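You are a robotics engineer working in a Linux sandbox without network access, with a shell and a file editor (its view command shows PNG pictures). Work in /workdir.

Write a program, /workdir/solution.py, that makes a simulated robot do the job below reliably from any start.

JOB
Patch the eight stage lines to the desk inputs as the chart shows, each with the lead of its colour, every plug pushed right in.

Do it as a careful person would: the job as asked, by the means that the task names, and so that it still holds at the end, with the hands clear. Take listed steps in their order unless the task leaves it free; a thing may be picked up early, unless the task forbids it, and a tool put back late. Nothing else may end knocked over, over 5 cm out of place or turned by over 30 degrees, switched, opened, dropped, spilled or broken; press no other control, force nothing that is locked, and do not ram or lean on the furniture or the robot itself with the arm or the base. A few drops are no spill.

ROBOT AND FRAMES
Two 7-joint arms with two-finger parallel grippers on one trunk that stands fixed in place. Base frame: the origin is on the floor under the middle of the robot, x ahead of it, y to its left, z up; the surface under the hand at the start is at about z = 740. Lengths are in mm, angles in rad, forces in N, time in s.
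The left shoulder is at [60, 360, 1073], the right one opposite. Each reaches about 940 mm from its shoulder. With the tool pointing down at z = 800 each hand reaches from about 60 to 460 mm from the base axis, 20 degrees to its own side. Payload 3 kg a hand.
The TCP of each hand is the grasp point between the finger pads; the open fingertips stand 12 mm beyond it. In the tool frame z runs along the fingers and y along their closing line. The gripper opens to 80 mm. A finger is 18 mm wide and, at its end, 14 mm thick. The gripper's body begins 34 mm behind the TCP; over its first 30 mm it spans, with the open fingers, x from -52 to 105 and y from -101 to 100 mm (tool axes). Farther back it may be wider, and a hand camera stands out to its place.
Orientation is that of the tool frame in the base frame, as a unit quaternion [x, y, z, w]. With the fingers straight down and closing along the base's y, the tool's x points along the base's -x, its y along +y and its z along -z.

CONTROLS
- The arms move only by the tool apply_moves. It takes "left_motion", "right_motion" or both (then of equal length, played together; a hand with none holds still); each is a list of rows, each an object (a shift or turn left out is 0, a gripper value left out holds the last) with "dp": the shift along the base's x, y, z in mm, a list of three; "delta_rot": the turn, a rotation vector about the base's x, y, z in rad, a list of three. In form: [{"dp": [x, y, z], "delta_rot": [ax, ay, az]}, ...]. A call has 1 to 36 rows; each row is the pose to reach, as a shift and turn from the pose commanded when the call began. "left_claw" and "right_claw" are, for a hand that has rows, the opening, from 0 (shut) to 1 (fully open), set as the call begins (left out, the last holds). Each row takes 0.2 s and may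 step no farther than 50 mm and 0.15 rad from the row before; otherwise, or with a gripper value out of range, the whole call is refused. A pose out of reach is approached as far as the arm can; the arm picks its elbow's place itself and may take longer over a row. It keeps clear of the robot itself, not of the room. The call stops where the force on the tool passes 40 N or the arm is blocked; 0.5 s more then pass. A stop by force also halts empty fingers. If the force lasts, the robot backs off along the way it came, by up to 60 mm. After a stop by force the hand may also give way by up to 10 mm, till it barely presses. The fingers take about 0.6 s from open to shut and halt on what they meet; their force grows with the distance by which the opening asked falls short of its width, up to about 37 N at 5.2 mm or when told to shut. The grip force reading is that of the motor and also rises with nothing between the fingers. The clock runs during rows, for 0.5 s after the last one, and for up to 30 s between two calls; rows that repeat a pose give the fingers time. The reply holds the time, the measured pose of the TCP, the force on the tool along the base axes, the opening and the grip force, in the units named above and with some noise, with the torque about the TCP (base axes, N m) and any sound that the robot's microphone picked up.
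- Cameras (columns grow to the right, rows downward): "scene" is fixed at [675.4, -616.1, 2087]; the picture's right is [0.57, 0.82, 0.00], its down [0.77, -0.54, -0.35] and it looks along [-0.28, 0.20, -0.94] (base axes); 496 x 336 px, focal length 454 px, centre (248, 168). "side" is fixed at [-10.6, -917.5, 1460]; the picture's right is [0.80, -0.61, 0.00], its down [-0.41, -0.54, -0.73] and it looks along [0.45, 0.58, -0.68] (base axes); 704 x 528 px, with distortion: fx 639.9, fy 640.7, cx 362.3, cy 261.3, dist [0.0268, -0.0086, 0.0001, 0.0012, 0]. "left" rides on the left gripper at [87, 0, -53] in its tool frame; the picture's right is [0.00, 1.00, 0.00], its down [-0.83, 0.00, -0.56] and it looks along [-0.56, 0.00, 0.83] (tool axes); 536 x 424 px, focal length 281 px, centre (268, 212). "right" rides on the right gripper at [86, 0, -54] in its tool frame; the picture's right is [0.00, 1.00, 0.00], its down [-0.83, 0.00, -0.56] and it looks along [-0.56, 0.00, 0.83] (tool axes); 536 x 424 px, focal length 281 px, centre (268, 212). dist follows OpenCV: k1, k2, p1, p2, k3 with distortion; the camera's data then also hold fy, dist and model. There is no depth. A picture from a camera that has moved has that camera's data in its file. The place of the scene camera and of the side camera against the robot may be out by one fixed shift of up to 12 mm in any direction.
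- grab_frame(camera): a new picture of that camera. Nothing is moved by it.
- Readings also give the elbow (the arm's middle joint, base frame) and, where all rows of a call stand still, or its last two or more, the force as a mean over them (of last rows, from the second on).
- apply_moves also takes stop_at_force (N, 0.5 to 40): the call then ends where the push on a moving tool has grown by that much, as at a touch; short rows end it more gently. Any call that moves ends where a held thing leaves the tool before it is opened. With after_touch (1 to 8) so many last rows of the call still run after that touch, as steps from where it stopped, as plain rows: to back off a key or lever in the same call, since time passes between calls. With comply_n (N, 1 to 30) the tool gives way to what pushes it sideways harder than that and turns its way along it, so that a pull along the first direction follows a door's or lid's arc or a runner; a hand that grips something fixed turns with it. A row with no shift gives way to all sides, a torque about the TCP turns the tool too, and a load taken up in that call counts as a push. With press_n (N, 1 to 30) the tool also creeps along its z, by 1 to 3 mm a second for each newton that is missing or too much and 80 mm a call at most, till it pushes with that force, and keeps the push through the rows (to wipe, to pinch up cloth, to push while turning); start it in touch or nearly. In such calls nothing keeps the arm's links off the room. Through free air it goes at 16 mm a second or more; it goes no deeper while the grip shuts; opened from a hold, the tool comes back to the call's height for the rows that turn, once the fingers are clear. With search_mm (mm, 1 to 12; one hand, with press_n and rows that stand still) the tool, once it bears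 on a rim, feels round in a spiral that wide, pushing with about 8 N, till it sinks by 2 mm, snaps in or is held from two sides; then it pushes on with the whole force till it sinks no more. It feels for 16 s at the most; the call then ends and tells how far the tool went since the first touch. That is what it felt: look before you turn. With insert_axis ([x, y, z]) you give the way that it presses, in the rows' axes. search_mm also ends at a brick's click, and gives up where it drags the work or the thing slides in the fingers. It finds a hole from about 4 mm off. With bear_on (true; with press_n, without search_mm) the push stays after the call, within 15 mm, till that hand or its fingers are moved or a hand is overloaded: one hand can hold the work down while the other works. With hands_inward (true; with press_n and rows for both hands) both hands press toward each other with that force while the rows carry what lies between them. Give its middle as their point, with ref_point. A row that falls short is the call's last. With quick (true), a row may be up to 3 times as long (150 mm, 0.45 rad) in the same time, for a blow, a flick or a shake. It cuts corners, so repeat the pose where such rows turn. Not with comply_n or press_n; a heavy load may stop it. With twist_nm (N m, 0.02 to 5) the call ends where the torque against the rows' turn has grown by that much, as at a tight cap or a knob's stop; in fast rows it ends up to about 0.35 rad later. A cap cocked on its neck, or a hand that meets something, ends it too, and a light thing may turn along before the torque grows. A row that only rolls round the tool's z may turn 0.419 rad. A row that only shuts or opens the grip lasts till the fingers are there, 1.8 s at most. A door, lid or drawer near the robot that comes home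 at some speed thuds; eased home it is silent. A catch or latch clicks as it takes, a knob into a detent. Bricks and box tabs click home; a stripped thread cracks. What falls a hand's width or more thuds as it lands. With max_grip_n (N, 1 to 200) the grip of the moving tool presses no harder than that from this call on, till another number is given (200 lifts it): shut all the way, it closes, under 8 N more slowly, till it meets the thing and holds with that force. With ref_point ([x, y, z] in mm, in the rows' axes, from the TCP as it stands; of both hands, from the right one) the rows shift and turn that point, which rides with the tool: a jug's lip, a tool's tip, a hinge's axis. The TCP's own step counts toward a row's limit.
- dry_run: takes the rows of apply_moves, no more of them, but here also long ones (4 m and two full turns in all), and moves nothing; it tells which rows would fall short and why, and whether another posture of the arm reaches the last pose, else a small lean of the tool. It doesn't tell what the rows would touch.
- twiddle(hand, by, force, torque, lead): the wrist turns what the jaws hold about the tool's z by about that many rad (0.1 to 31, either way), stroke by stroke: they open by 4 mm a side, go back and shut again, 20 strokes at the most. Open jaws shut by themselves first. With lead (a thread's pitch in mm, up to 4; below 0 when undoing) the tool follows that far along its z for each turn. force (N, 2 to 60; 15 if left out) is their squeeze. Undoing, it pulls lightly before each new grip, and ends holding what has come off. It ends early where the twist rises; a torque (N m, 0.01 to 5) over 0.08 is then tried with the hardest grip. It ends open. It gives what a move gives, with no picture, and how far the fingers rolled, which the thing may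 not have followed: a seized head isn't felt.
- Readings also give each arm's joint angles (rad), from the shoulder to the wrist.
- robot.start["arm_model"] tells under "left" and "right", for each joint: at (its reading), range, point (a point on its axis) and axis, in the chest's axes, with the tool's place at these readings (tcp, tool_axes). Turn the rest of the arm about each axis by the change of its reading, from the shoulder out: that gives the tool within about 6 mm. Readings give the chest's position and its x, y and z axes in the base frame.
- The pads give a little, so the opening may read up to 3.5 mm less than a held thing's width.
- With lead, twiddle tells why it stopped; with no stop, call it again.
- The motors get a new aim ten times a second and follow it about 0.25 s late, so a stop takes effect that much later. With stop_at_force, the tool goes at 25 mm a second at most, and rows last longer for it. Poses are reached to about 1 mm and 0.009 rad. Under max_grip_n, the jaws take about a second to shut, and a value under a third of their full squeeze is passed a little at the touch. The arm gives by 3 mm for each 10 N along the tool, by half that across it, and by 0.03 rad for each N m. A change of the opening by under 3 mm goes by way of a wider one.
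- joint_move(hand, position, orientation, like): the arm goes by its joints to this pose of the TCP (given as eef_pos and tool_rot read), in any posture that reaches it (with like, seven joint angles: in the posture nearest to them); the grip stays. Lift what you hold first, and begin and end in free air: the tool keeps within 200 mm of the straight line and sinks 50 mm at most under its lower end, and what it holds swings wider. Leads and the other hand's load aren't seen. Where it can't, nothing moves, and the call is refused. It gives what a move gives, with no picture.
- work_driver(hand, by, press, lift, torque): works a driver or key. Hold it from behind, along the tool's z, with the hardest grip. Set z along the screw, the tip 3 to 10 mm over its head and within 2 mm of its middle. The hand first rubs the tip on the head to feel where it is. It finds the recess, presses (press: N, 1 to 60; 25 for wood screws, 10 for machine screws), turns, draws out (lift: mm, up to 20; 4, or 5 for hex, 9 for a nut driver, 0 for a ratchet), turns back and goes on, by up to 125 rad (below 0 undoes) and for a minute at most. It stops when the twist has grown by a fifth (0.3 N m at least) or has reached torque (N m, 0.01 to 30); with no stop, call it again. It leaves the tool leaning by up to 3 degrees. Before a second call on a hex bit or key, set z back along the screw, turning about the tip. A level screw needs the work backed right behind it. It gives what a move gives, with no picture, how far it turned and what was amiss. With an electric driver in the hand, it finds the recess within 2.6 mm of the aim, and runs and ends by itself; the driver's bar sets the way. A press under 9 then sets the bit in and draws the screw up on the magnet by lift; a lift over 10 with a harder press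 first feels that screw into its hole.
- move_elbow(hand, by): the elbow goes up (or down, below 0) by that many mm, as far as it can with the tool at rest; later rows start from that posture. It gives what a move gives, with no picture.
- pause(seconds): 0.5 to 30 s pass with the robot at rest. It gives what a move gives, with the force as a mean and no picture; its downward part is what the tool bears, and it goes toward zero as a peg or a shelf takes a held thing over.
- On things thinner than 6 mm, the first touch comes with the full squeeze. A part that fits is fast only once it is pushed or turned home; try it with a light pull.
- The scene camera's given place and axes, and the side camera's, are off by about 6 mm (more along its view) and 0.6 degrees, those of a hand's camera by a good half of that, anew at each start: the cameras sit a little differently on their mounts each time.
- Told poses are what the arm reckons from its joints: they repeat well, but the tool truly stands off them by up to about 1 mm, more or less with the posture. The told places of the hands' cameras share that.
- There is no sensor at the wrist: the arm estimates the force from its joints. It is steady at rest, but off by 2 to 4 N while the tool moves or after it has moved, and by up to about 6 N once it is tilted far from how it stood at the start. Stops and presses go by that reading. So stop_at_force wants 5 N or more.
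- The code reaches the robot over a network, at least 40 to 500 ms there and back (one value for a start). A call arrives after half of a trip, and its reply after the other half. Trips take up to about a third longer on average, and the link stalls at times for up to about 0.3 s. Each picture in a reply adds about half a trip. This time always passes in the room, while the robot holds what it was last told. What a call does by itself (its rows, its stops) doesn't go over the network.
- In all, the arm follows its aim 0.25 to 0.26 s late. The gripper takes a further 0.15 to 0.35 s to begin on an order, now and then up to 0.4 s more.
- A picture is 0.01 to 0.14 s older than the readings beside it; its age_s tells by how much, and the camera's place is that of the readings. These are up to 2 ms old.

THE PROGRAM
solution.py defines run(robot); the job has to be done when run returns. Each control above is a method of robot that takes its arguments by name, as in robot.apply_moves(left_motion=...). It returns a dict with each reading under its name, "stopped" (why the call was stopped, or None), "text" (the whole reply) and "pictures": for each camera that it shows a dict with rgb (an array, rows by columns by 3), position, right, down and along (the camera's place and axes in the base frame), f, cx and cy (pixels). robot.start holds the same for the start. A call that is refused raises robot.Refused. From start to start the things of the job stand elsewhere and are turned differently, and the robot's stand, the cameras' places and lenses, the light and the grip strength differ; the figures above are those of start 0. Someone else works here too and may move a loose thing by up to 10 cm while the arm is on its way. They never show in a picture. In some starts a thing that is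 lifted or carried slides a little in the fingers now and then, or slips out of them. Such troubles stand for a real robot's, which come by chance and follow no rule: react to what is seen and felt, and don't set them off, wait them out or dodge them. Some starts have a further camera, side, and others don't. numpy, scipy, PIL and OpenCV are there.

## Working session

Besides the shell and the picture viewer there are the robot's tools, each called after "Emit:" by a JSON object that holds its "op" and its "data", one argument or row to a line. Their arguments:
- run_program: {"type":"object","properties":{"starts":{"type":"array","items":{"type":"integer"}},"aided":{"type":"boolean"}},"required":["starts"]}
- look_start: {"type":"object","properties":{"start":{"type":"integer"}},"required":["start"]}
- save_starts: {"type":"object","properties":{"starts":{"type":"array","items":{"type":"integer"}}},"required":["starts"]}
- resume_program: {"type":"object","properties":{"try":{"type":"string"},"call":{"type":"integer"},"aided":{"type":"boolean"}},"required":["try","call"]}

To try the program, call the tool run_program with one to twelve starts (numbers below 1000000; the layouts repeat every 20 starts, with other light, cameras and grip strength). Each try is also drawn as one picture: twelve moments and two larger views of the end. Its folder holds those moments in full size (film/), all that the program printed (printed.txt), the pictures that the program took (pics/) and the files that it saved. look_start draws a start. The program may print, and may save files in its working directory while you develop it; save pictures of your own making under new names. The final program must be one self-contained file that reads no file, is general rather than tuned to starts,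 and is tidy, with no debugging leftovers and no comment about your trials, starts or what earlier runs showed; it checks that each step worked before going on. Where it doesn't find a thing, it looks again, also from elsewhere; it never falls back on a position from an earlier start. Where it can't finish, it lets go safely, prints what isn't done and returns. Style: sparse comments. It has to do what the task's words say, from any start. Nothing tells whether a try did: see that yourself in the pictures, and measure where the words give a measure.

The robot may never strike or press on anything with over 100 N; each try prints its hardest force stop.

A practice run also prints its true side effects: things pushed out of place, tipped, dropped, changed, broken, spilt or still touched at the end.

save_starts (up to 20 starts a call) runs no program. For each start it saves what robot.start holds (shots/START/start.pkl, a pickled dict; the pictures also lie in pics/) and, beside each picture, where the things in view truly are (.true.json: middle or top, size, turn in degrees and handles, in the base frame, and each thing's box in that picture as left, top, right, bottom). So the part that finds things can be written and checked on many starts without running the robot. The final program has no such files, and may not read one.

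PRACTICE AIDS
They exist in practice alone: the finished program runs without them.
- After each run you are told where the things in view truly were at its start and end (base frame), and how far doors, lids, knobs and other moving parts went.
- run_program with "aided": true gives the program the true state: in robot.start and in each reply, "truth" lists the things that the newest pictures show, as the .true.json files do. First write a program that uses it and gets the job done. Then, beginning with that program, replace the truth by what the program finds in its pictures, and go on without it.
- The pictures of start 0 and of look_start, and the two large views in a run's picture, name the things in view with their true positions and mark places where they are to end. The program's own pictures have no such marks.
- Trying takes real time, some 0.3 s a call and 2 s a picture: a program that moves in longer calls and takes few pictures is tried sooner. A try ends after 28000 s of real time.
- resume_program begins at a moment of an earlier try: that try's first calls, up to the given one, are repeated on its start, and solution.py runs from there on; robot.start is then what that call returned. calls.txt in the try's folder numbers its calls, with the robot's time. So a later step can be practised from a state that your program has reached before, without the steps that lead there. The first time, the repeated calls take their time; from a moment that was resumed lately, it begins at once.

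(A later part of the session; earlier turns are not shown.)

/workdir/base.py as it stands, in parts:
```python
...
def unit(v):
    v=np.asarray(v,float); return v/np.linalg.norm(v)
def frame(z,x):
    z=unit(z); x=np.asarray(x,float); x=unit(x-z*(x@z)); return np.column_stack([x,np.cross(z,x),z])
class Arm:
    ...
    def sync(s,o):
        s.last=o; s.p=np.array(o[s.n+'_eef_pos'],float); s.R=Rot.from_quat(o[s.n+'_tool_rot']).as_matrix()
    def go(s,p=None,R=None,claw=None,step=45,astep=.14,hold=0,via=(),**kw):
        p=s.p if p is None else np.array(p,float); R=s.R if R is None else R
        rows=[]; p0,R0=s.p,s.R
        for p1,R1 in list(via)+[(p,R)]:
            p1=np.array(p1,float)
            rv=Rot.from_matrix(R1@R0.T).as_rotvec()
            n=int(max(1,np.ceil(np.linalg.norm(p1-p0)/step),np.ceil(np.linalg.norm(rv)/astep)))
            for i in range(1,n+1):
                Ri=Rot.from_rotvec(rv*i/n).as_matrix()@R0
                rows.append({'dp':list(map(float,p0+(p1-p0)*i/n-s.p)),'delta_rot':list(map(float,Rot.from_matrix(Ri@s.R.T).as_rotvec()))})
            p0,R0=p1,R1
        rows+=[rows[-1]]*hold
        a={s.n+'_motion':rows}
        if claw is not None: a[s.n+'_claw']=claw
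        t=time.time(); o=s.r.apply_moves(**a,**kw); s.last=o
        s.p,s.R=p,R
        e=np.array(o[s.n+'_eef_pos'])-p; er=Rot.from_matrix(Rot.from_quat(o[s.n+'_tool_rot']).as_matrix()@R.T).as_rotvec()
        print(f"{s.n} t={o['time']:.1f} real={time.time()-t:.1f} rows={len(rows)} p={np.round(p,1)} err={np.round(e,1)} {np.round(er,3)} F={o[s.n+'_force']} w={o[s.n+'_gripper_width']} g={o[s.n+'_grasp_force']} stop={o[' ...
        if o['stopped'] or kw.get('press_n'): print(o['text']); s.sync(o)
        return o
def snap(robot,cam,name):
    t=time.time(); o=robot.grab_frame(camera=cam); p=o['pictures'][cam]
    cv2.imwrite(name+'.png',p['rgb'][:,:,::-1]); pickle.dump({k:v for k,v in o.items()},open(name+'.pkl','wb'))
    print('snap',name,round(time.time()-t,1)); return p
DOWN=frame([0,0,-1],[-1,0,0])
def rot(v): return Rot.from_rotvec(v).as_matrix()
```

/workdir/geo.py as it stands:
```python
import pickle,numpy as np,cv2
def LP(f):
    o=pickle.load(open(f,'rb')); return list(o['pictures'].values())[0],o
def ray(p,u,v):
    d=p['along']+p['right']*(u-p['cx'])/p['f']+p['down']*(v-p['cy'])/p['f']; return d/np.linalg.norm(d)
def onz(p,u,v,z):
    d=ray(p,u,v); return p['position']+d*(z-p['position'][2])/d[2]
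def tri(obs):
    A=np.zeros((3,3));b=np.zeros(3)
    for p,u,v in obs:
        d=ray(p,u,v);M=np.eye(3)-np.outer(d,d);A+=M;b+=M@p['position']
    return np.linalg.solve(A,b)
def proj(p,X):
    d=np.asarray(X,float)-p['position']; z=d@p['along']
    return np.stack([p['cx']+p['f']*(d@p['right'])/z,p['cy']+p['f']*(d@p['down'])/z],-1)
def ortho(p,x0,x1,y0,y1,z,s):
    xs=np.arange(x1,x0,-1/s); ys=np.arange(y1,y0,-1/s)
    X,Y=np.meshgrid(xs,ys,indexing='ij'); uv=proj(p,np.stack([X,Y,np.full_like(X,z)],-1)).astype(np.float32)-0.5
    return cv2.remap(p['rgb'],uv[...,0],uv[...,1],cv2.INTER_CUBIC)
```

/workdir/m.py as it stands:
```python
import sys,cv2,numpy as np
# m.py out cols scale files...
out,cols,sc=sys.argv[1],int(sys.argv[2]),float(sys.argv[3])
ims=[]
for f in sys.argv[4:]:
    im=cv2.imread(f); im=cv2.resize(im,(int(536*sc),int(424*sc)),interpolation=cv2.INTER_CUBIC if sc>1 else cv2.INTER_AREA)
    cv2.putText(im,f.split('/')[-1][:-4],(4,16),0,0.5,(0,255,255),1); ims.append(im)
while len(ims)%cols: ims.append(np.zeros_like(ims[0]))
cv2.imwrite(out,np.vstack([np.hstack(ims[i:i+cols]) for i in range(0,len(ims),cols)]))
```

View /workdir/tmp/o.png

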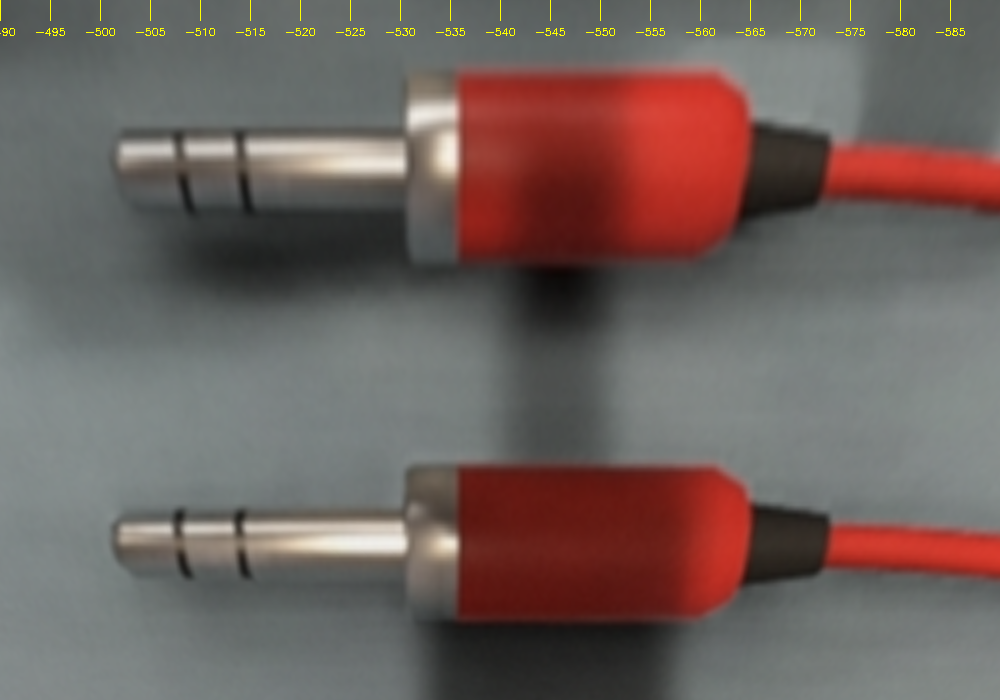

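```bash
cd /workdir; cat > e2.py <<'E'
def lookat(p,t,up=(0,0,1)):
    # tool pose that puts the hand camera at p looking at t
    al=unit(np.array(t,float)-p); rt=unit(np.cross(al,up)); dn=np.cross(al,rt)
    C=np.column_stack([rt,dn,al]); T=np.column_stack([[0,1,0],[-.8278,0,-.5611],[-.5611,0,.8278]])
    R=C@T.T
    return np.array(p,float)-R@[86,0,-54],R
def tr(o,name):
    print('   ',[(t['centre'],t['yaw'],t['tilt']) for t in o['truth'] if t['name']==name+' plug'])
def run(robot):
    R=Arm(robot,'right'); L=Arm(robot,'left')
    L.go(*lookat([340,-230,900],[350,-430,800],up=(0,0,-1)),via=[([400,-60,1000],DOWN)])
    Rp=frame([0,0,-1],[0,-1,0])
    R.go([344,-554,850],Rp,claw=.4,via=[([344,-554,950],Rp)])
    R.go([344,-554,785],Rp); snap(robot,'right','b1')
    R.go([344,-554,762.5],Rp,step=12); snap(robot,'right','b2')
    R.go(claw=0,hold=4,max_grip_n=10); snap(robot,'right','b3')
    o=R.go([344,-554,830],Rp); snap(robot,'right','b4')
    R1=rot([0,np.pi/4,0])@DOWN
    R.go([335,-430,825],R1,via=[([335,-470,850],DOWN)]); snap(robot,'right','b5'); snap(robot,'left','b6'); tr(robot.grab_frame(camera='side'),'red')
    for i,(x,a) in enumerate([(352,45),(362,40),(370,30),(376,15),(381,0)]):
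        R.go([x,-430,825+i*3],rot([0,np.radians(a),0])@DOWN,step=4); snap(robot,'left',f'c{i}')
    R.go([360,-430,845]); snap(robot,'left','c5'); snap(robot,'right','c6'); tr(robot.grab_frame(camera='side'),'red')
E
cat base.py e2.py > solution.py; python3 - <<'E'
import cv2
a=cv2.imread('/workdir/runs/002_start0/a3.png')[280:380,80:180]; b=cv2.imread('/workdir/runs/002_start0/a7.png')[30:130,220:320]
import numpy as np
cv2.imwrite('/workdir/tmp/o.png',cv2.resize((np.hstack([a,b])/255.)**.5*255,None,fx=5,fy=5,interpolation=cv2.INTER_CUBIC))
E
```

```text
[ WARN:0@0.033] global loadsave.cpp:1063 imwrite_ Unsupported depth image for selected encoder is fallbacked to CV_8U.
```

View /workdir/tmp/o.png

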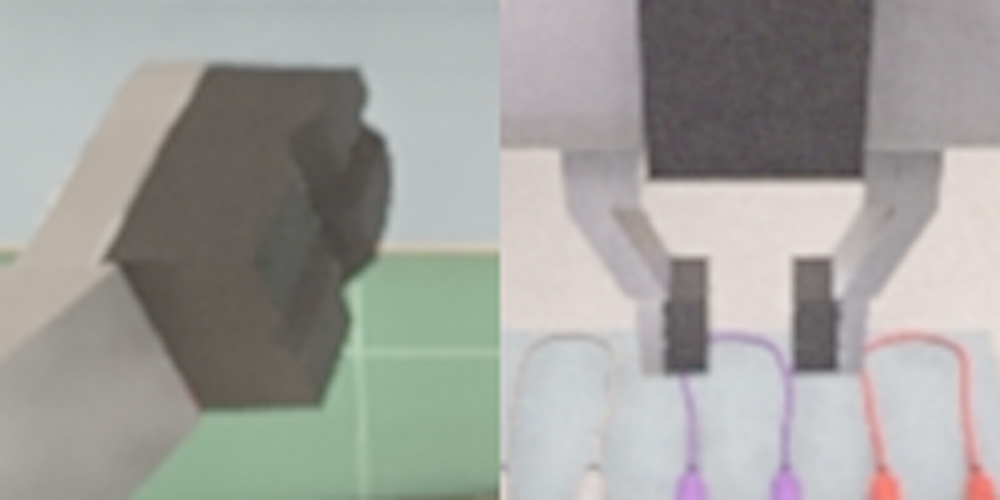

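Emit:
{"op": "run_program", "data": {
  "starts": [0],
  "aided": true
}}

```text
start 0: the program ran to its end; ended at 34 s after 28 calls; force stops 0; side effects: patch red lead b is still touched; picture: runs/003_start0/film.png
truly, at the start (base frame, mm): red patch lead middle [325.0, -631.0, 752.0]; red plug middle [306.0, -534.0, 756.0], turned 0.0 degrees; red plug middle [344.0, -534.0, 756.0], turned -180.0 degrees; orange patch lead middle [481.0, 4.0, 752.0]; orange plug middle [462.0, -92.0, 756.0], turned -179.0 degrees; orange plug middle [500.0, -92.0, 756.0], turned -1.0 degrees; green patch lead middle [560.0, -631.0, 752.0]; green plug middle [540.0, -534.0, 756.0], turned -2.0 degrees; green plug middle [578.0, -534.0, 756.0], turned -1.0 degrees; purple patch lead middle [404.0, -631.0, 752.0]; purple plug middle [384.0, -534.0, 756.0], turned -180.0 degrees; purple plug middle [422.0, -534.0, 756.0], turned 0.0 degrees; blue patch lead middle [559.0, 4.0, 752.0]; blue plug middle [540.0, -92.0, 756.0], turned 0.0 degrees; blue plug middle [578.0, -92.0, 756.0], turned -180.0 degrees; yellow patch lead middle [325.0, 5.0, 752.0]
truly, at the end (base frame, mm): red patch lead middle [311.0, -436.0, 801.0]; red plug middle [325.0, -505.0, 757.0], turned 161.0 degrees; red plug middle [379.0, -469.0, 879.0], turned 1.0 degrees; orange patch lead middle [481.0, 4.0, 752.0]; orange plug middle [462.0, -92.0, 756.0], turned -179.0 degrees; orange plug middle [500.0, -92.0, 756.0], turned -1.0 degrees; green patch lead middle [560.0, -631.0, 752.0]; green plug middle [540.0, -534.0, 756.0], turned -2.0 degrees; green plug middle [578.0, -534.0, 756.0], turned -1.0 degrees; purple patch lead middle [404.0, -631.0, 752.0]; purple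 plug middle [384.0, -534.0, 756.0], turned -180.0 degrees; purple plug middle [422.0, -534.0, 756.0], turned 0.0 degrees; blue patch lead middle [559.0, 4.0, 752.0]; blue plug middle [540.0, -92.0, 756.0], turned 0.0 degrees; blue plug middle [578.0, -92.0, 756.0], turned -180.0 degrees; yellow patch lead middle [325.0, 5.0, 752.0]
left t=3.7 real=3.5 rows=15 p=[ 345.1 -331.3  895.1] err=[-0.1  0.  -0.2] [-0.001 -0.004 -0.002] F=[-1.1, 0.5, -1.7] w=80.1 g=0.1 stop=None pics=[]
right t=7.5 real=3.1 rows=15 p=[ 344. -554.  850.] err=[-0.5 -0.1 -0.1] [0.004 0.004 0.001] F=[-0.8, 0.6, -0.5] w=32.1 g=0.2 stop=None pics=[]
right t=9.3 real=2.1 rows=2 p=[ 344. -554.  785.] err=[-0.2 -0.4 -0.1] [0.001 0.001 0.001] F=[-0.8, 0.0, 0.7] w=32.1 g=0.0 stop=None pics=[]
snap b1 0.9
right t=10.9 real=1.0 rows=2 p=[ 344.  -554.   762.5] err=[-0.1 -0.6  0.2] [0.001 0.004 0.   ] F=[-1.7, 0.4, -1.1] w=32.1 g=0.1 stop=None pics=[]
snap b2 0.8
right t=14.8 real=4.1 rows=5 p=[ 344.  -554.   762.5] err=[-0.1 -0.6  0.2] [0.001 0.004 0.001] F=[-0.5, 0.0, -1.2] w=13.4 g=7.8 stop=None pics=[]
snap b3 1.3
right t=17.0 real=3.1 rows=2 p=[ 344. -554.  830.] err=[ 0.3  0.2 -0.3] [-0.004 -0.001  0.003] F=[-1.9, 0.4, 0.6] w=13.4 g=8.0 stop=None pics=[]
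snap b4 1.4
right t=20.8 real=8.9 rows=18 p=[ 335. -430.  825.] err=[ -0.3 -39.   24.3] [ 0.002 -0.761  0.006] F=[-0.1, 1.2, 0.0] w=13.4 g=7.5 stop=None pics=[]
snap b5 2.1
snap b6 2.0
    [([312.0, -502.0, 757.0], -138.0, 82), ([355.0, -469.0, 842.0], 156.0, 89)]
right t=23.9 real=4.5 rows=5 p=[ 352. -430.  825.] err=[ -1.  -38.8  23.8] [-0.001 -0.761 -0.002] F=[-1.5, -0.4, 0.8] w=13.4 g=7.5 stop=None pics=[]
snap c0 1.2
right t=25.8 real=3.6 rows=3 p=[ 362. -430.  828.] err=[ -1.1 -39.   24.5] [ 0.002 -0.76  -0.001] F=[-0.9, 1.5, -1.3] w=13.4 g=7.4 stop=None pics=[]
snap c1 1.9
right t=27.7 real=3.4 rows=3 p=[ 370. -430.  831.] err=[ -0.8 -38.7  24.2] [-0.001 -0.762  0.003] F=[-0.7, 0.8, -0.1] w=13.4 g=7.8 stop=None pics=[]
snap c2 1.5
right t=29.2 real=3.6 rows=2 p=[ 376. -430.  834.] err=[ -0.9 -38.4  24.5] [ 0.    -0.757  0.002] F=[0.2, 0.3, -0.1] w=13.4 g=7.7 stop=None pics=[]
snap c3 1.7
right t=30.9 real=3.2 rows=2 p=[ 381. -430.  837.] err=[  0.1 -39.2  24.8] [ 0.    -0.762  0.002] F=[-0.7, -0.3, -2.5] w=13.4 g=7.4 stop=None pics=[]
snap c4 2.3
right t=32.5 real=3.5 rows=1 p=[ 360. -430.  845.] err=[ -0.6 -39.1  24.4] [-0.002 -0.762  0.   ] F=[0.5, 1.4, -2.0] w=13.4 g=7.3 stop=None pics=[]
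snap c5 1.9
snap c6 1.4
    [([325.0, -505.0, 757.0], 161.0, 82), ([379.0, -469.0, 879.0], 1.0, 133)]
```

```bash
cd /workdir; d=runs/003_start0; python3 m.py tmp/o.png 3 1 $d/b[1-6].png $d/c[456].png; python3 - <<'E'
from geo import *
print(LP('runs/003_start0/b5.pkl')[1]['text'])
E
```

```text
taken
```

View /workdir/tmp/o.png

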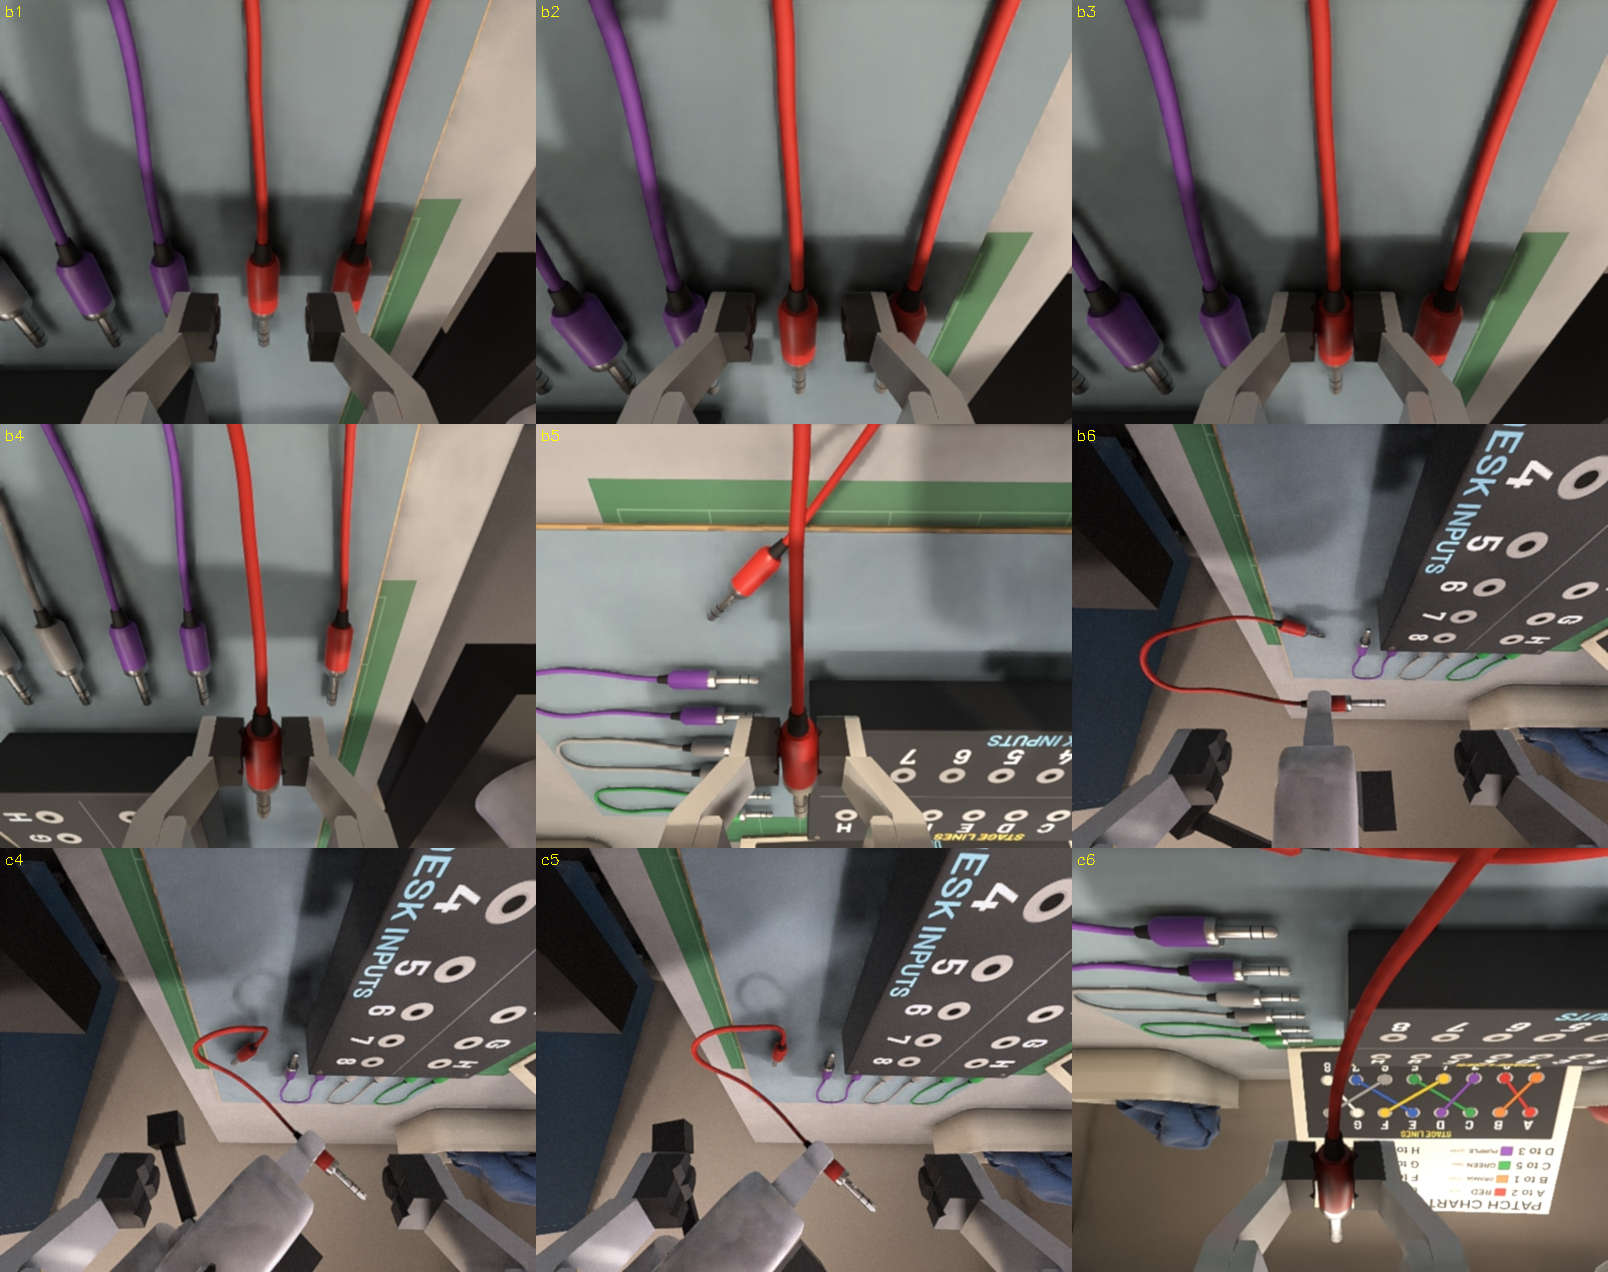

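```bash
cd /workdir; python3 - <<'E'
s=open('base.py').read()
s=s.replace("if o['stopped'] or kw.get('press_n'): print(o['text']); s.sync(o)","""extra=[l for l in o['text'].split('\\n') if not l.startswith(('time','left_','right_','chest','right joints','left joints'))]
        if extra: print('   TEXT',extra)
        if o['stopped'] or kw.get('press_n') or np.linalg.norm(e)>5 or np.linalg.norm(er)>.05: print('   keys',[k for k in o if not k.startswith(('left_','right_'))]); s.sync(o)""")
s+='''
def lookat(p,t,up=(0,0,1)):
    al=unit(np.array(t,float)-p); rt=unit(np.cross(al,up)); dn=np.cross(al,rt)
    C=np.column_stack([rt,dn,al]); T=np.column_stack([[0,1,0],[-.8278,0,-.5611],[-.5611,0,.8278]])
    R=C@T.T
    return np.array(p,float)-R@[86,0,-54],R
def tr(robot,name):
    o=robot.grab_frame(camera='side')
    print('   TRUE',[(t['centre'],t['yaw'],t['tilt']) for t in o['truth'] if t['name']==name+' plug'])
'''
open('base.py','w').write(s)
E
cat > e2.py <<'E'
def run(robot):
    R=Arm(robot,'right'); L=Arm(robot,'left')
    L.go(*lookat([350,-150,900],[360,-430,830],up=(0,0,-1)),via=[([400,-60,1000],DOWN)])
    Rp=frame([0,0,-1],[0,-1,0])
    R.go([344,-555,785],Rp,claw=.4,via=[([344,-554,950],Rp)])
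    R.go([344,-555,762.5],Rp,step=12)
    R.go(claw=0,hold=2,max_grip_n=10)
    R1=rot([0,np.pi/4,0])@DOWN
    R.go([335,-430,825],R1,via=[([344,-554,830],Rp),([335,-470,850],DOWN)]); snap(robot,'right','b5'); snap(robot,'left','b6'); tr(robot,'red')
    for i,(x,a) in enumerate([(352,45),(362,40),(370,30),(376,15),(381,0)]):
        R.go([x,-430,825+i*3],rot([0,np.radians(a),0])@DOWN,step=4); snap(robot,'left',f'c{i}')
    R.go([360,-430,845]); snap(robot,'left','c5'); snap(robot,'right','c6'); tr(robot,'red')
E
cat base.py e2.py > solution.py
```

```text
(no output)
```

Emit:
{"op": "run_program", "data": {
  "starts": [0],
  "aided": true
}}

```text
start 0: the program ran to its end; ended at 32 s after 22 calls; force stops 0; side effects: patch red lead b is still touched; picture: runs/004_start0/film.png
truly, at the start (base frame, mm): red patch lead middle [325.0, -631.0, 752.0]; red plug middle [306.0, -534.0, 756.0], turned 0.0 degrees; red plug middle [344.0, -534.0, 756.0], turned -180.0 degrees; orange patch lead middle [481.0, 4.0, 752.0]; orange plug middle [462.0, -92.0, 756.0], turned -179.0 degrees; orange plug middle [500.0, -92.0, 756.0], turned -1.0 degrees; green patch lead middle [560.0, -631.0, 752.0]; green plug middle [540.0, -534.0, 756.0], turned -2.0 degrees; green plug middle [578.0, -534.0, 756.0], turned -1.0 degrees; purple patch lead middle [404.0, -631.0, 752.0]; purple plug middle [384.0, -534.0, 756.0], turned -180.0 degrees; purple plug middle [422.0, -534.0, 756.0], turned 0.0 degrees; blue patch lead middle [559.0, 4.0, 752.0]; blue plug middle [540.0, -92.0, 756.0], turned 0.0 degrees; blue plug middle [578.0, -92.0, 756.0], turned -180.0 degrees; yellow patch lead middle [325.0, 5.0, 752.0]
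truly, at the end (base frame, mm): red patch lead middle [305.0, -417.0, 825.0]; red plug middle [311.0, -513.0, 757.0], turned -177.0 degrees; red plug middle [360.0, -430.0, 815.0], turned 165.0 degrees; orange patch lead middle [481.0, 4.0, 752.0]; orange plug middle [462.0, -92.0, 756.0], turned -180.0 degrees; orange plug middle [500.0, -92.0, 756.0], turned -2.0 degrees; green patch lead middle [560.0, -631.0, 752.0]; green plug middle [540.0, -534.0, 756.0], turned -1.0 degrees; green plug middle [578.0, -534.0, 756.0], turned 0.0 degrees; purple patch lead middle [404.0, -631.0, 752.0]; purple plug middle [384.0, -534.0, 756.0], turned -180.0 degrees; purple plug middle [422.0, -534.0, 756.0], turned 0.0 degrees; blue patch lead middle [559.0, 4.0, 752.0]; blue plug middle [540.0, -92.0, 756.0], turned 0.0 degrees; blue plug middle [578.0, -92.0, 756.0], turned -180.0 degrees; yellow patch lead middle [325.0, 5.0, 752.0]
left t=3.9 real=3.6 rows=15 p=[ 353.6 -250.   917.1] err=[ 0.5  0.  -0.5] [ 0.001 -0.005 -0.002] F=[-0.3, -0.2, -2.1] w=80.1 g=0.1 stop=None pics=[]
right t=8.9 real=5.0 rows=16 p=[ 344. -555.  785.] err=[ 0.3  0.4 -0.1] [0.003 0.    0.003] F=[-0.4, 0.4, 0.8] w=32.1 g=0.1 stop=None pics=[]
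right t=10.2 real=2.4 rows=2 p=[ 344.  -555.   762.5] err=[0.1 0.1 0.1] [0.003 0.    0.003] F=[-1.3, -0.2, 1.0] w=32.1 g=0.0 stop=None pics=[]
right t=13.2 real=3.6 rows=3 p=[ 344.  -555.   762.5] err=[0. 0. 0.] [0.003 0.    0.003] F=[-0.9, -0.3, 0.7] w=13.4 g=7.4 stop=None pics=[]
right t=18.4 real=17.7 rows=20 p=[ 335. -430.  825.] err=[-0.8 -0.2  0.5] [0.003 0.002 0.007] F=[-2.0, 0.8, 2.3] w=13.4 g=7.7 stop=None pics=[]
snap b5 2.5
snap b6 2.2
   TRUE [([299.0, -518.0, 757.0], -157.0, 82), ([345.0, -429.0, 806.0], 179.0, 45)]
right t=21.6 real=5.5 rows=5 p=[ 352. -430.  825.] err=[-1.4 -0.3 -0.1] [ 0.003  0.003 -0.003] F=[-1.9, 0.7, 2.1] w=13.4 g=8.1 stop=None pics=[]
snap c0 1.7
right t=23.4 real=4.7 rows=3 p=[ 362. -430.  828.] err=[-0.3 -0.5 -0.1] [ 0.003  0.002 -0.003] F=[-0.3, -0.1, 1.6] w=13.4 g=7.9 stop=None pics=[]
snap c1 1.7
right t=25.3 real=4.7 rows=3 p=[ 370. -430.  831.] err=[-0.1  0.3 -0.1] [ 0.001  0.002 -0.004] F=[-3.0, 1.4, 1.4] w=13.4 g=7.2 stop=None pics=[]
snap c2 1.8
right t=27.2 real=4.5 rows=2 p=[ 376. -430.  834.] err=[-0.2 -0.7 -0.3] [ 0.002 -0.001 -0.   ] F=[-3.2, -1.2, 0.6] w=13.3 g=7.7 stop=None pics=[]
snap c3 1.8
right t=28.8 real=3.9 rows=2 p=[ 381. -430.  837.] err=[-0.1 -0.5 -0.2] [-0.002  0.002  0.   ] F=[0.1, 0.3, -1.8] w=13.3 g=7.5 stop=None pics=[]
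snap c4 2.3
right t=30.1 real=3.1 rows=1 p=[ 360. -430.  845.] err=[-0.7 -0.2 -0.4] [-0.004  0.     0.   ] F=[-1.1, 0.5, 0.4] w=13.3 g=7.4 stop=None pics=[]
snap c5 1.9
snap c6 2.4
   TRUE [([311.0, -513.0, 757.0], -177.0, 82), ([360.0, -430.0, 815.0], 165.0, 5)]
```

```bash
cd /workdir; d=runs/004_start0; python3 m.py tmp/o.png 3 1 $d/b[56].png $d/c[0-6].png
```

```text
(no output)
```

View /workdir/tmp/o.png

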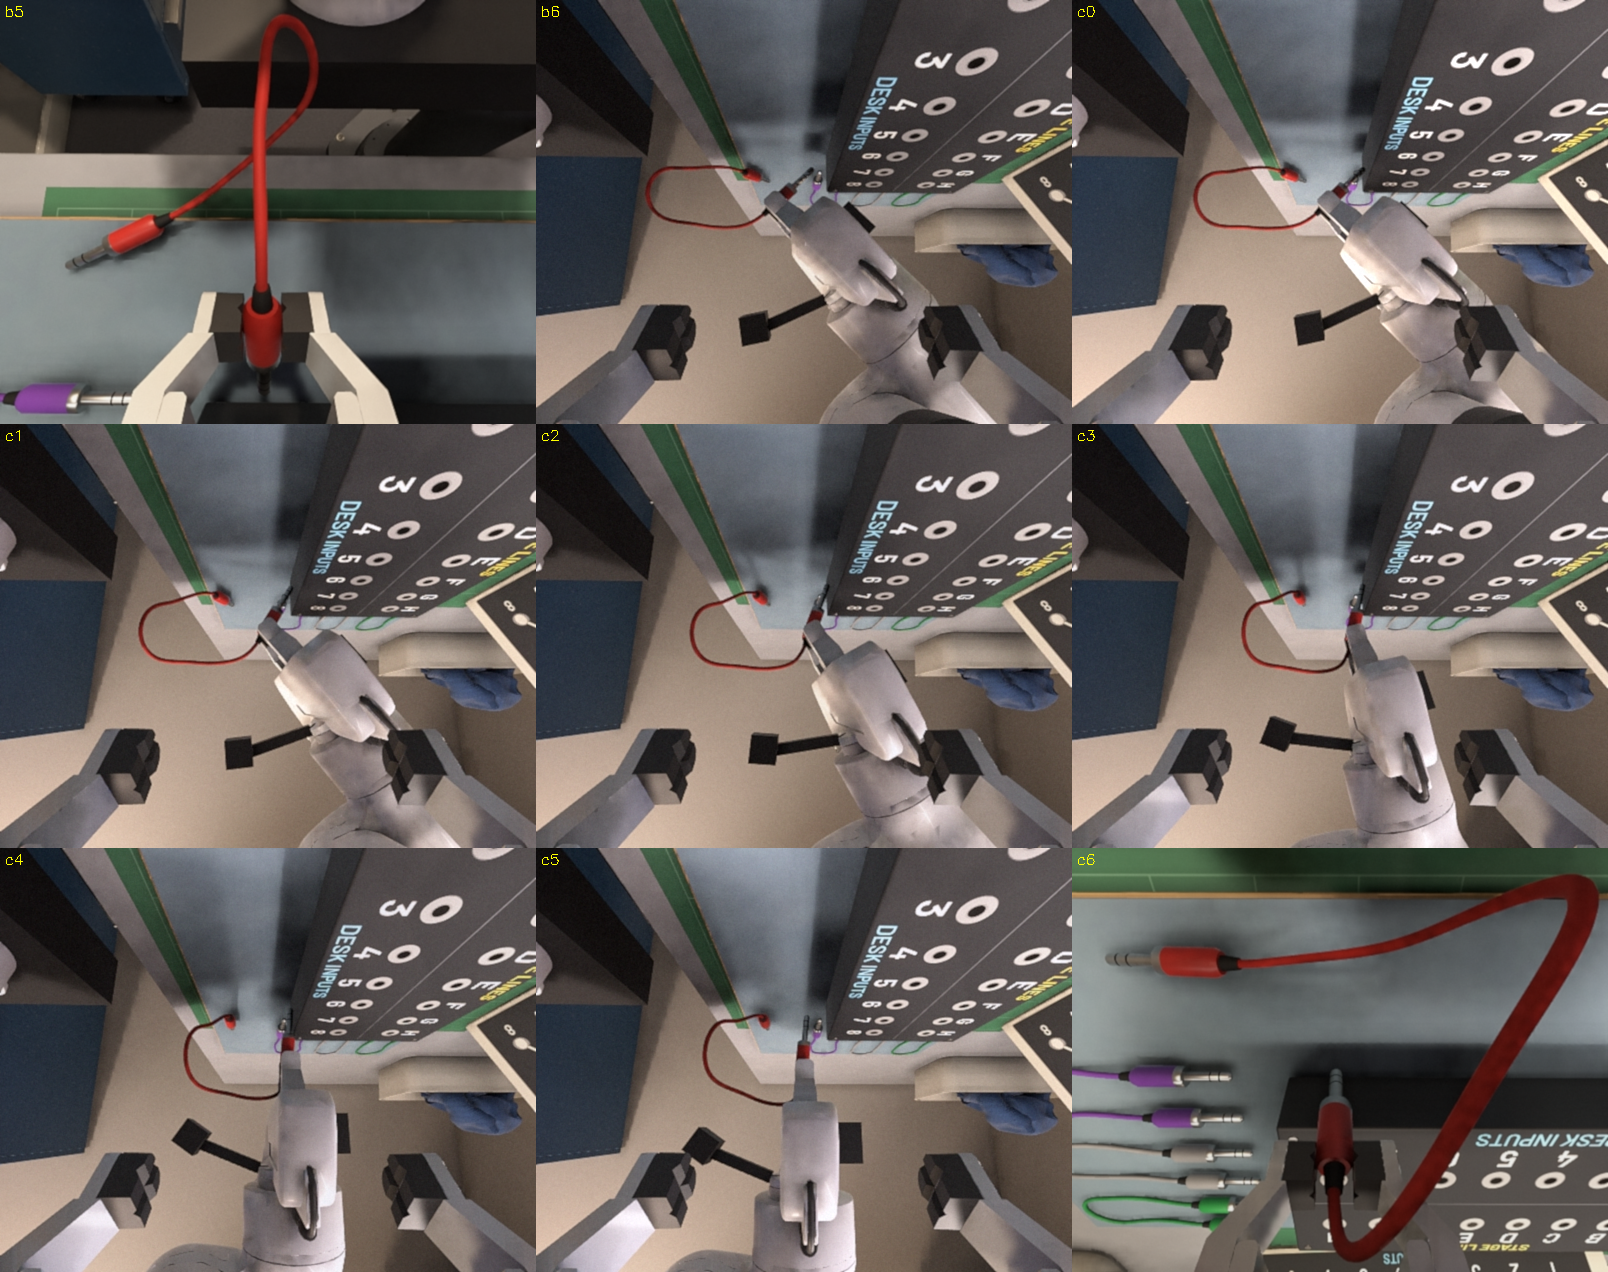

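```bash
cd /workdir; cat > e3.py <<'E'
def run(robot):
    R=Arm(robot,'right'); L=Arm(robot,'left')
    R.R=DOWN
    R1=rot([0,np.radians(5),0])@DOWN
    R.go([360,-430,880],R1,max_grip_n=200,claw=0)
    R.go([436,-432,868],R1,via=[([436,-432,880],R1)]); snap(robot,'right','d0'); snap(robot,'left','d1'); tr(robot,'red')
    for z in [860,855,850,845,840,835,830,826,823,820]:
        o=R.go([436,-432,z],R1,step=5,hold=2,stop_at_force=25)
        if z in(850,835,826): tr(robot,'red')
        if o['stopped']: break
    snap(robot,'right','d2'); snap(robot,'left','d3'); tr(robot,'red')
    R.go(claw=.3,hold=3)
    R.go(R.p+[0,0,70]); snap(robot,'right','d4'); snap(robot,'left','d5'); tr(robot,'red');snap(robot,'side','d6')
E
cat base.py e3.py > solution.py
```

```text
(no output)
```

Emit:
{"op": "resume_program", "data": {
  "try": "004_start0",
  "call": 19,
  "aided": true
}}

```text
start 0: the program ran to its end; ended at 55 s after 26 calls; force stops 1, the hardest at 40 N; side effects: none; picture: runs/005_start0/film.png
truly, at the start (base frame, mm): red patch lead middle [325.0, -631.0, 752.0]; red plug middle [306.0, -534.0, 756.0], turned 0.0 degrees; red plug middle [344.0, -534.0, 756.0], turned -180.0 degrees; orange patch lead middle [481.0, 4.0, 752.0]; orange plug middle [462.0, -92.0, 756.0], turned -179.0 degrees; orange plug middle [500.0, -92.0, 756.0], turned -1.0 degrees; green patch lead middle [560.0, -631.0, 752.0]; green plug middle [540.0, -534.0, 756.0], turned -2.0 degrees; green plug middle [578.0, -534.0, 756.0], turned -1.0 degrees; purple patch lead middle [404.0, -631.0, 752.0]; purple plug middle [384.0, -534.0, 756.0], turned -180.0 degrees; purple plug middle [422.0, -534.0, 756.0], turned 0.0 degrees; blue patch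 lead middle [559.0, 4.0, 752.0]; blue plug middle [540.0, -92.0, 756.0], turned 0.0 degrees; blue plug middle [578.0, -92.0, 756.0], turned -180.0 degrees; yellow patch lead middle [325.0, 5.0, 752.0]
truly, at the end (base frame, mm): red patch lead middle [371.0, -418.0, 821.0]; red plug middle [326.0, -512.0, 757.0], turned 165.0 degrees; red plug middle [434.0, -432.0, 803.0], turned 165.0 degrees; orange patch lead middle [481.0, 4.0, 752.0]; orange plug middle [462.0, -92.0, 756.0], turned -179.0 degrees; orange plug middle [500.0, -92.0, 756.0], turned -171.0 degrees; green patch lead middle [560.0, -631.0, 752.0]; green plug middle [540.0, -534.0, 756.0], turned 0.0 degrees; green plug middle [578.0, -534.0, 756.0], turned 0.0 degrees; purple patch lead middle [404.0, -631.0, 752.0]; purple plug middle [384.0, -534.0, 756.0], turned -179.0 degrees; purple plug middle [422.0, -534.0, 756.0], turned 0.0 degrees; blue patch lead middle [559.0, 4.0, 752.0]; blue plug middle [540.0, -92.0, 756.0], turned 0.0 degrees; blue plug middle [578.0, -92.0, 756.0], turned -180.0 degrees; yellow patch lead middle [325.0, 5.0, 752.0]
=12.6 g=36.5 stop=None pics=[]
   TRUE [([327.0, -512.0, 757.0], 167.0, 82), ([434.0, -432.0, 822.0], 165.0, 0)]
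right t=40.6 real=3.7 rows=3 p=[ 436. -432.  845.] err=[ 0.6 -0.3  1.3] [ 0.002  0.003 -0.   ] F=[-0.1, -0.9, 3.7] w=12.6 g=36.9 stop=None pics=[]
right t=42.0 real=4.5 rows=3 p=[ 436. -432.  840.] err=[ 0.7 -0.1  3.3] [ 0.002  0.005 -0.   ] F=[-1.5, 1.0, 10.4] w=12.6 g=37.1 stop=None pics=[]
right t=43.4 real=3.7 rows=3 p=[ 436. -432.  835.] err=[ 1.3 -0.1  3.9] [ 0.002  0.005 -0.   ] F=[-2.7, 0.8, 8.6] w=12.6 g=36.9 stop=None pics=[]
   TRUE [([326.0, -512.0, 757.0], 166.0, 82), ([434.0, -432.0, 809.0], 165.0, 0)]
right t=45.1 real=4.2 rows=3 p=[ 436. -432.  830.] err=[ 1.  -0.1  3. ] [ 0.002  0.005 -0.   ] F=[-1.7, 0.7, 8.9] w=12.6 g=37.1 stop=None pics=[]
   TEXT ['heard: snap']
right t=46.6 real=4.5 rows=3 p=[ 436. -432.  826.] err=[ 1.1 -0.1  6.4] [-0.     0.001 -0.002] F=[-3.5, -0.7, 17.5] w=12.6 g=36.7 stop=None pics=[]
   keys ['stopped', 'text', 'time', "right joints allow a turn about the tool's z of", 'chest position', 'chest axes', 'truth', 'pictures']
   TRUE [([326.0, -512.0, 757.0], 166.0, 82), ([434.0, -432.0, 803.0], 165.0, 0)]
right t=48.4 real=4.6 rows=4 p=[ 436. -432.  823.] err=[ 1.7 -0.2  6.9] [ 0.004  0.001 -0.002] F=[-1.2, -1.1, 0.0] w=12.6 g=35.3 stop=stopped in row 4 (right hand): the force on the tool passed its limit at 40 N (the readings are from after the stop); the commanded pose is now the measured one pics=[]
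   TEXT ['stops so far: 1, the hardest at 40 N', 'stopped in row 4 (right hand): the force on the tool passed its limit at 40 N (the readings are from after the stop); the commanded pose is now the measured one']
   keys ['stopped', 'text', 'time', "right joints allow a turn about the tool's z of", 'chest position', 'chest axes', 'stops so far', 'stopped in row 4 (right hand)', 'truth', 'pictures']
snap d2 1.7
snap d3 1.9
   TRUE [([326.0, -512.0, 757.0], 165.0, 82), ([434.0, -432.0, 803.0], 165.0, 0)]
right t=51.7 real=3.6 rows=4 p=[ 437.7 -432.2  829.9] err=[ 0.4 -0.1 -0.8] [-0.002  0.     0.   ] F=[-0.8, 0.0, 0.8] w=23.6 g=0.0 stop=None pics=[]
   TEXT ['stops so far: 1, the hardest at 40 N']
right t=53.0 real=2.8 rows=2 p=[ 437.7 -432.2  899.9] err=[ 0.1 -0.6 -0.5] [-0.002  0.     0.   ] F=[-1.4, -0.2, -0.5] w=23.6 g=0.2 stop=None pics=[]
   TEXT ['stops so far: 1, the hardest at 40 N']
snap d4 1.2
snap d5 1.1
   TRUE [([326.0, -512.0, 757.0], 165.0, 82), ([434.0, -432.0, 803.0], 165.0, 0)]
snap d6 1.8
```

```bash
cd /workdir; d=runs/005_start0; head -22 $d/printed.txt | cut -c1-200; python3 m.py tmp/o.png 3 1 $d/d[0-5].png
```

```text
right t=31.6 real=4.3 rows=1 p=[ 360. -430.  880.] err=[ 0.3 -0.2  0.1] [-0.002 -0.003  0.002] F=[-0.3, -1.7, 0.1] w=12.6 g=37.0 stop=None pics=[]
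right t=33.0 real=3.8 rows=3 p=[ 436. -432.  868.] err=[0.5 0.  0.5] [ 0.002  0.003 -0.   ] F=[-0.4, 0.2, 0.2] w=12.6 g=36.5 stop=None pics=[]
snap d0 2.1
snap d1 2.1
   TRUE [([328.0, -513.0, 757.0], 170.0, 82), ([434.0, -432.0, 839.0], 165.0, 0)]
right t=35.9 real=4.2 rows=4 p=[ 436. -432.  860.] err=[0.4 0.  0.4] [ 0.002  0.003 -0.   ] F=[-1.6, 0.9, -0.4] w=12.6 g=36.9 stop=None pics=[]
right t=37.3 real=3.7 rows=3 p=[ 436. -432.  855.] err=[ 0.4 -0.2  0.9] [ 0.002  0.003 -0.   ] F=[-1.3, 1.1, 0.4] w=12.6 g=36.7 stop=None pics=[]
right t=38.8 real=3.9 rows=3 p=[ 436. -432.  850.] err=[ 0.6 -0.1  1.4] [ 0.002  0.003 -0.   ] F=[-0.5, 0.9, 4.2] w=12.6 g=36.5 stop=None pics=[]
   TRUE [([327.0, -512.0, 757.0], 167.0, 82), ([434.0, -432.0, 822.0], 165.0, 0)]
right t=40.6 real=3.7 rows=3 p=[ 436. -432.  845.] err=[ 0.6 -0.3  1.3] [ 0.002  0.003 -0.   ] F=[-0.1, -0.9, 3.7] w=12.6 g=36.9 stop=None pics=[]
right t=42.0 real=4.5 rows=3 p=[ 436. -432.  840.] err=[ 0.7 -0.1  3.3] [ 0.002  0.005 -0.   ] F=[-1.5, 1.0, 10.4] w=12.6 g=37.1 stop=None pics=[]
right t=43.4 real=3.7 rows=3 p=[ 436. -432.  835.] err=[ 1.3 -0.1  3.9] [ 0.002  0.005 -0.   ] F=[-2.7, 0.8, 8.6] w=12.6 g=36.9 stop=None pics=[]
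   TRUE [([326.0, -512.0, 757.0], 166.0, 82), ([434.0, -432.0, 809.0], 165.0, 0)]
right t=45.1 real=4.2 rows=3 p=[ 436. -432.  830.] err=[ 1.  -0.1  3. ] [ 0.002  0.005 -0.   ] F=[-1.7, 0.7, 8.9] w=12.6 g=37.1 stop=None pics=[]
   TEXT ['heard: snap']
right t=46.6 real=4.5 rows=3 p=[ 436. -432.  826.] err=[ 1.1 -0.1  6.4] [-0.     0.001 -0.002] F=[-3.5, -0.7, 17.5] w=12.6 g=36.7 stop=None pics=[]
   keys ['stopped', 'text', 'time', "right joints allow a turn about the tool's z of", 'chest position', 'chest axes', 'truth', 'pictures']
   TRUE [([326.0, -512.0, 757.0], 166.0, 82), ([434.0, -432.0, 803.0], 165.0, 0)]
right t=48.4 real=4.6 rows=4 p=[ 436. -432.  823.] err=[ 1.7 -0.2  6.9] [ 0.004  0.001 -0.002] F=[-1.2, -1.1, 0.0] w=12.6 g=35.3 stop=stopped in row 4 (right hand): the force on the tool passed its li
   TEXT ['stops so far: 1, the hardest at 40 N', 'stopped in row 4 (right hand): the force on the tool passed its limit at 40 N (the readings are from after the stop); the commanded pose is now the me
   keys ['stopped', 'text', 'time', "right joints allow a turn about the tool's z of", 'chest position', 'chest axes', 'stops so far', 'stopped in row 4 (right hand)', 'truth', 'pictures']
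snap d2 1.7
```

View /workdir/tmp/o.png

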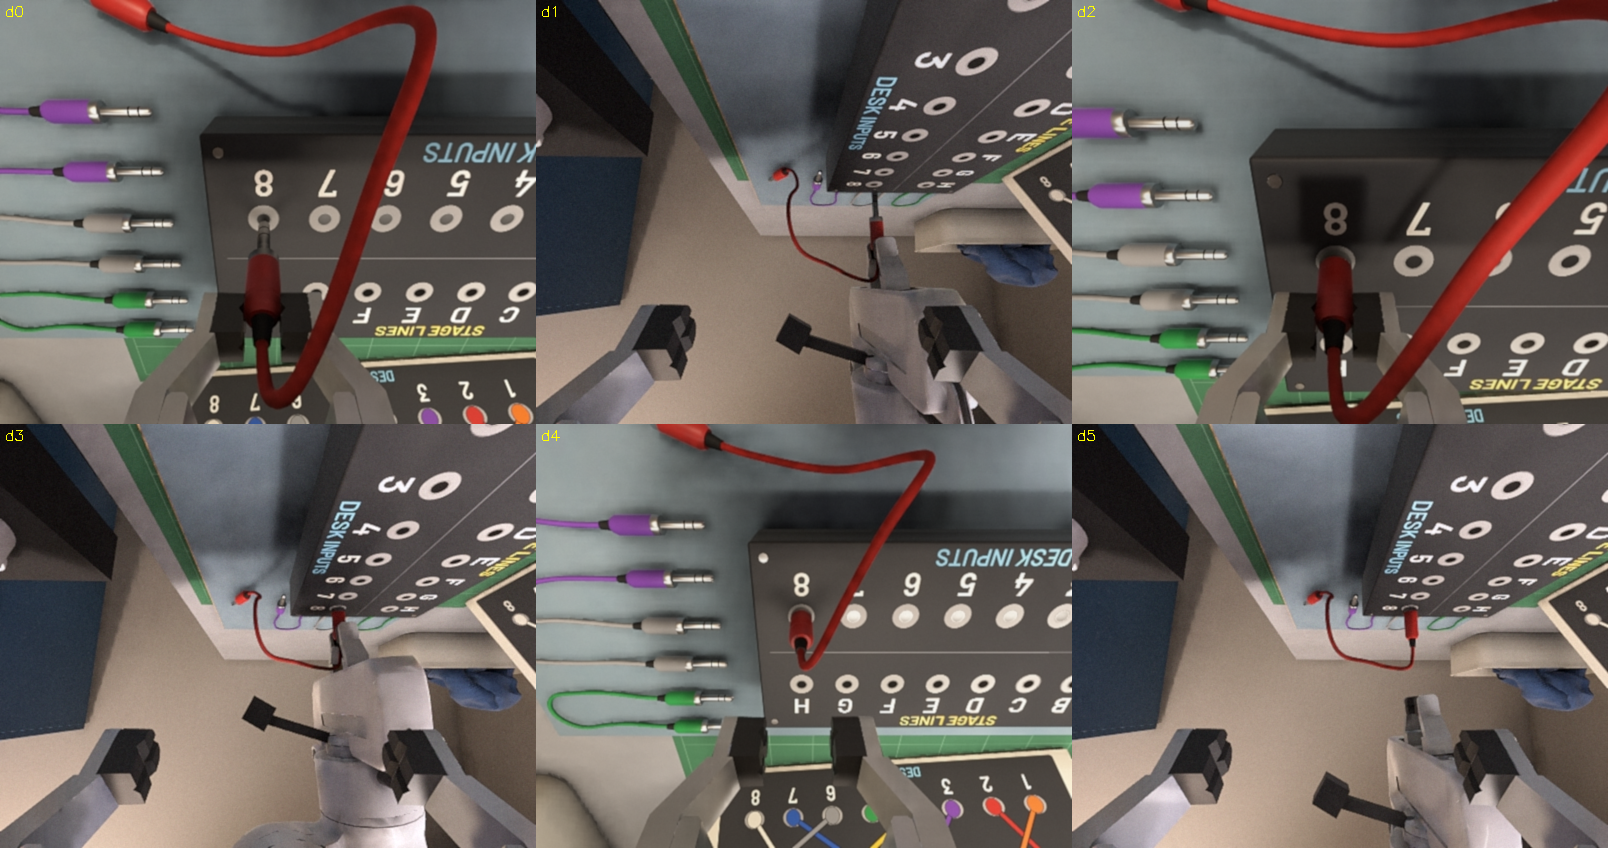

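```bash
cd /workdir; cat > e4.py <<'E'
def yaw(a,t=0): return rot([0,0,np.radians(a)])@rot([0,np.radians(t),0])@DOWN
def run(robot):
    t0=time.time()
    R=Arm(robot,'right'); L=Arm(robot,'left')
    red=[t['centre'] for t in robot.start['truth'] if t['name']=='red plug'][0]
    B=np.array([red[0]+156,red[1]+221,796.])
    L.go([400,420,1100],DOWN)
    R.go([410,-280,1100],DOWN); snap(robot,'right','s0')
    R.go(B+[10,0,200],yaw(0,-20)); snap(robot,'right','s1')
    R.go(B+[20,0,110],yaw(0,15)); snap(robot,'right','s2')
    R.go(B+[0,-70,90],yaw(90)); snap(robot,'right','s3')
    R.go(B+[0,90,90],yaw(90)); snap(robot,'right','s4')
    R.go(B+[-20,-240,160],yaw(90,10)); snap(robot,'right','s5')
    R.go(B+[0,60,110],yaw(-60),via=[(B+[0,0,160],yaw(0))]); snap(robot,'right','s6')
    R.go(B+[-20,240,160],yaw(-90,10)); snap(robot,'right','s7')
    R.go(B+[-120,243,20],yaw(-90)); snap(robot,'right','s8')
    R.go(B+[-40,243,20],yaw(-90)); snap(robot,'right','s9')
    R.go(B+[0,0,160],yaw(0),via=[(B+[-40,243,160],yaw(-90))])
    if abs(red[0]-304)<1 and abs(red[1]+391)<1:
      for p,Rr in [([304,-411,762],yaw(90)),([304,-411,860],yaw(90)),([300,-360,762],yaw(-90)),([300,-360,860],yaw(-90)),([330,-360,860],yaw(0)),([280,-360,762],yaw(-90)),([280,-360,762],yaw(0)),([280,-360,762],yaw(180)),([700,100,762],yaw(-90)),([650,100,1080],yaw(-90))]:
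        t=time.time()
        o=robot.dry_run(right_motion=[{'dp':list(map(float,np.array(p)-R.p)),'delta_rot':list(map(float,Rot.from_matrix(Rr@R.R.T).as_rotvec()))}])
        print(p,time.time()-t,{k:v for k,v in o.items() if k not in('truth',)})
    print('wall',t0,time.time())
E
cat base.py e4.py > solution.py
```

```text
(no output)
```

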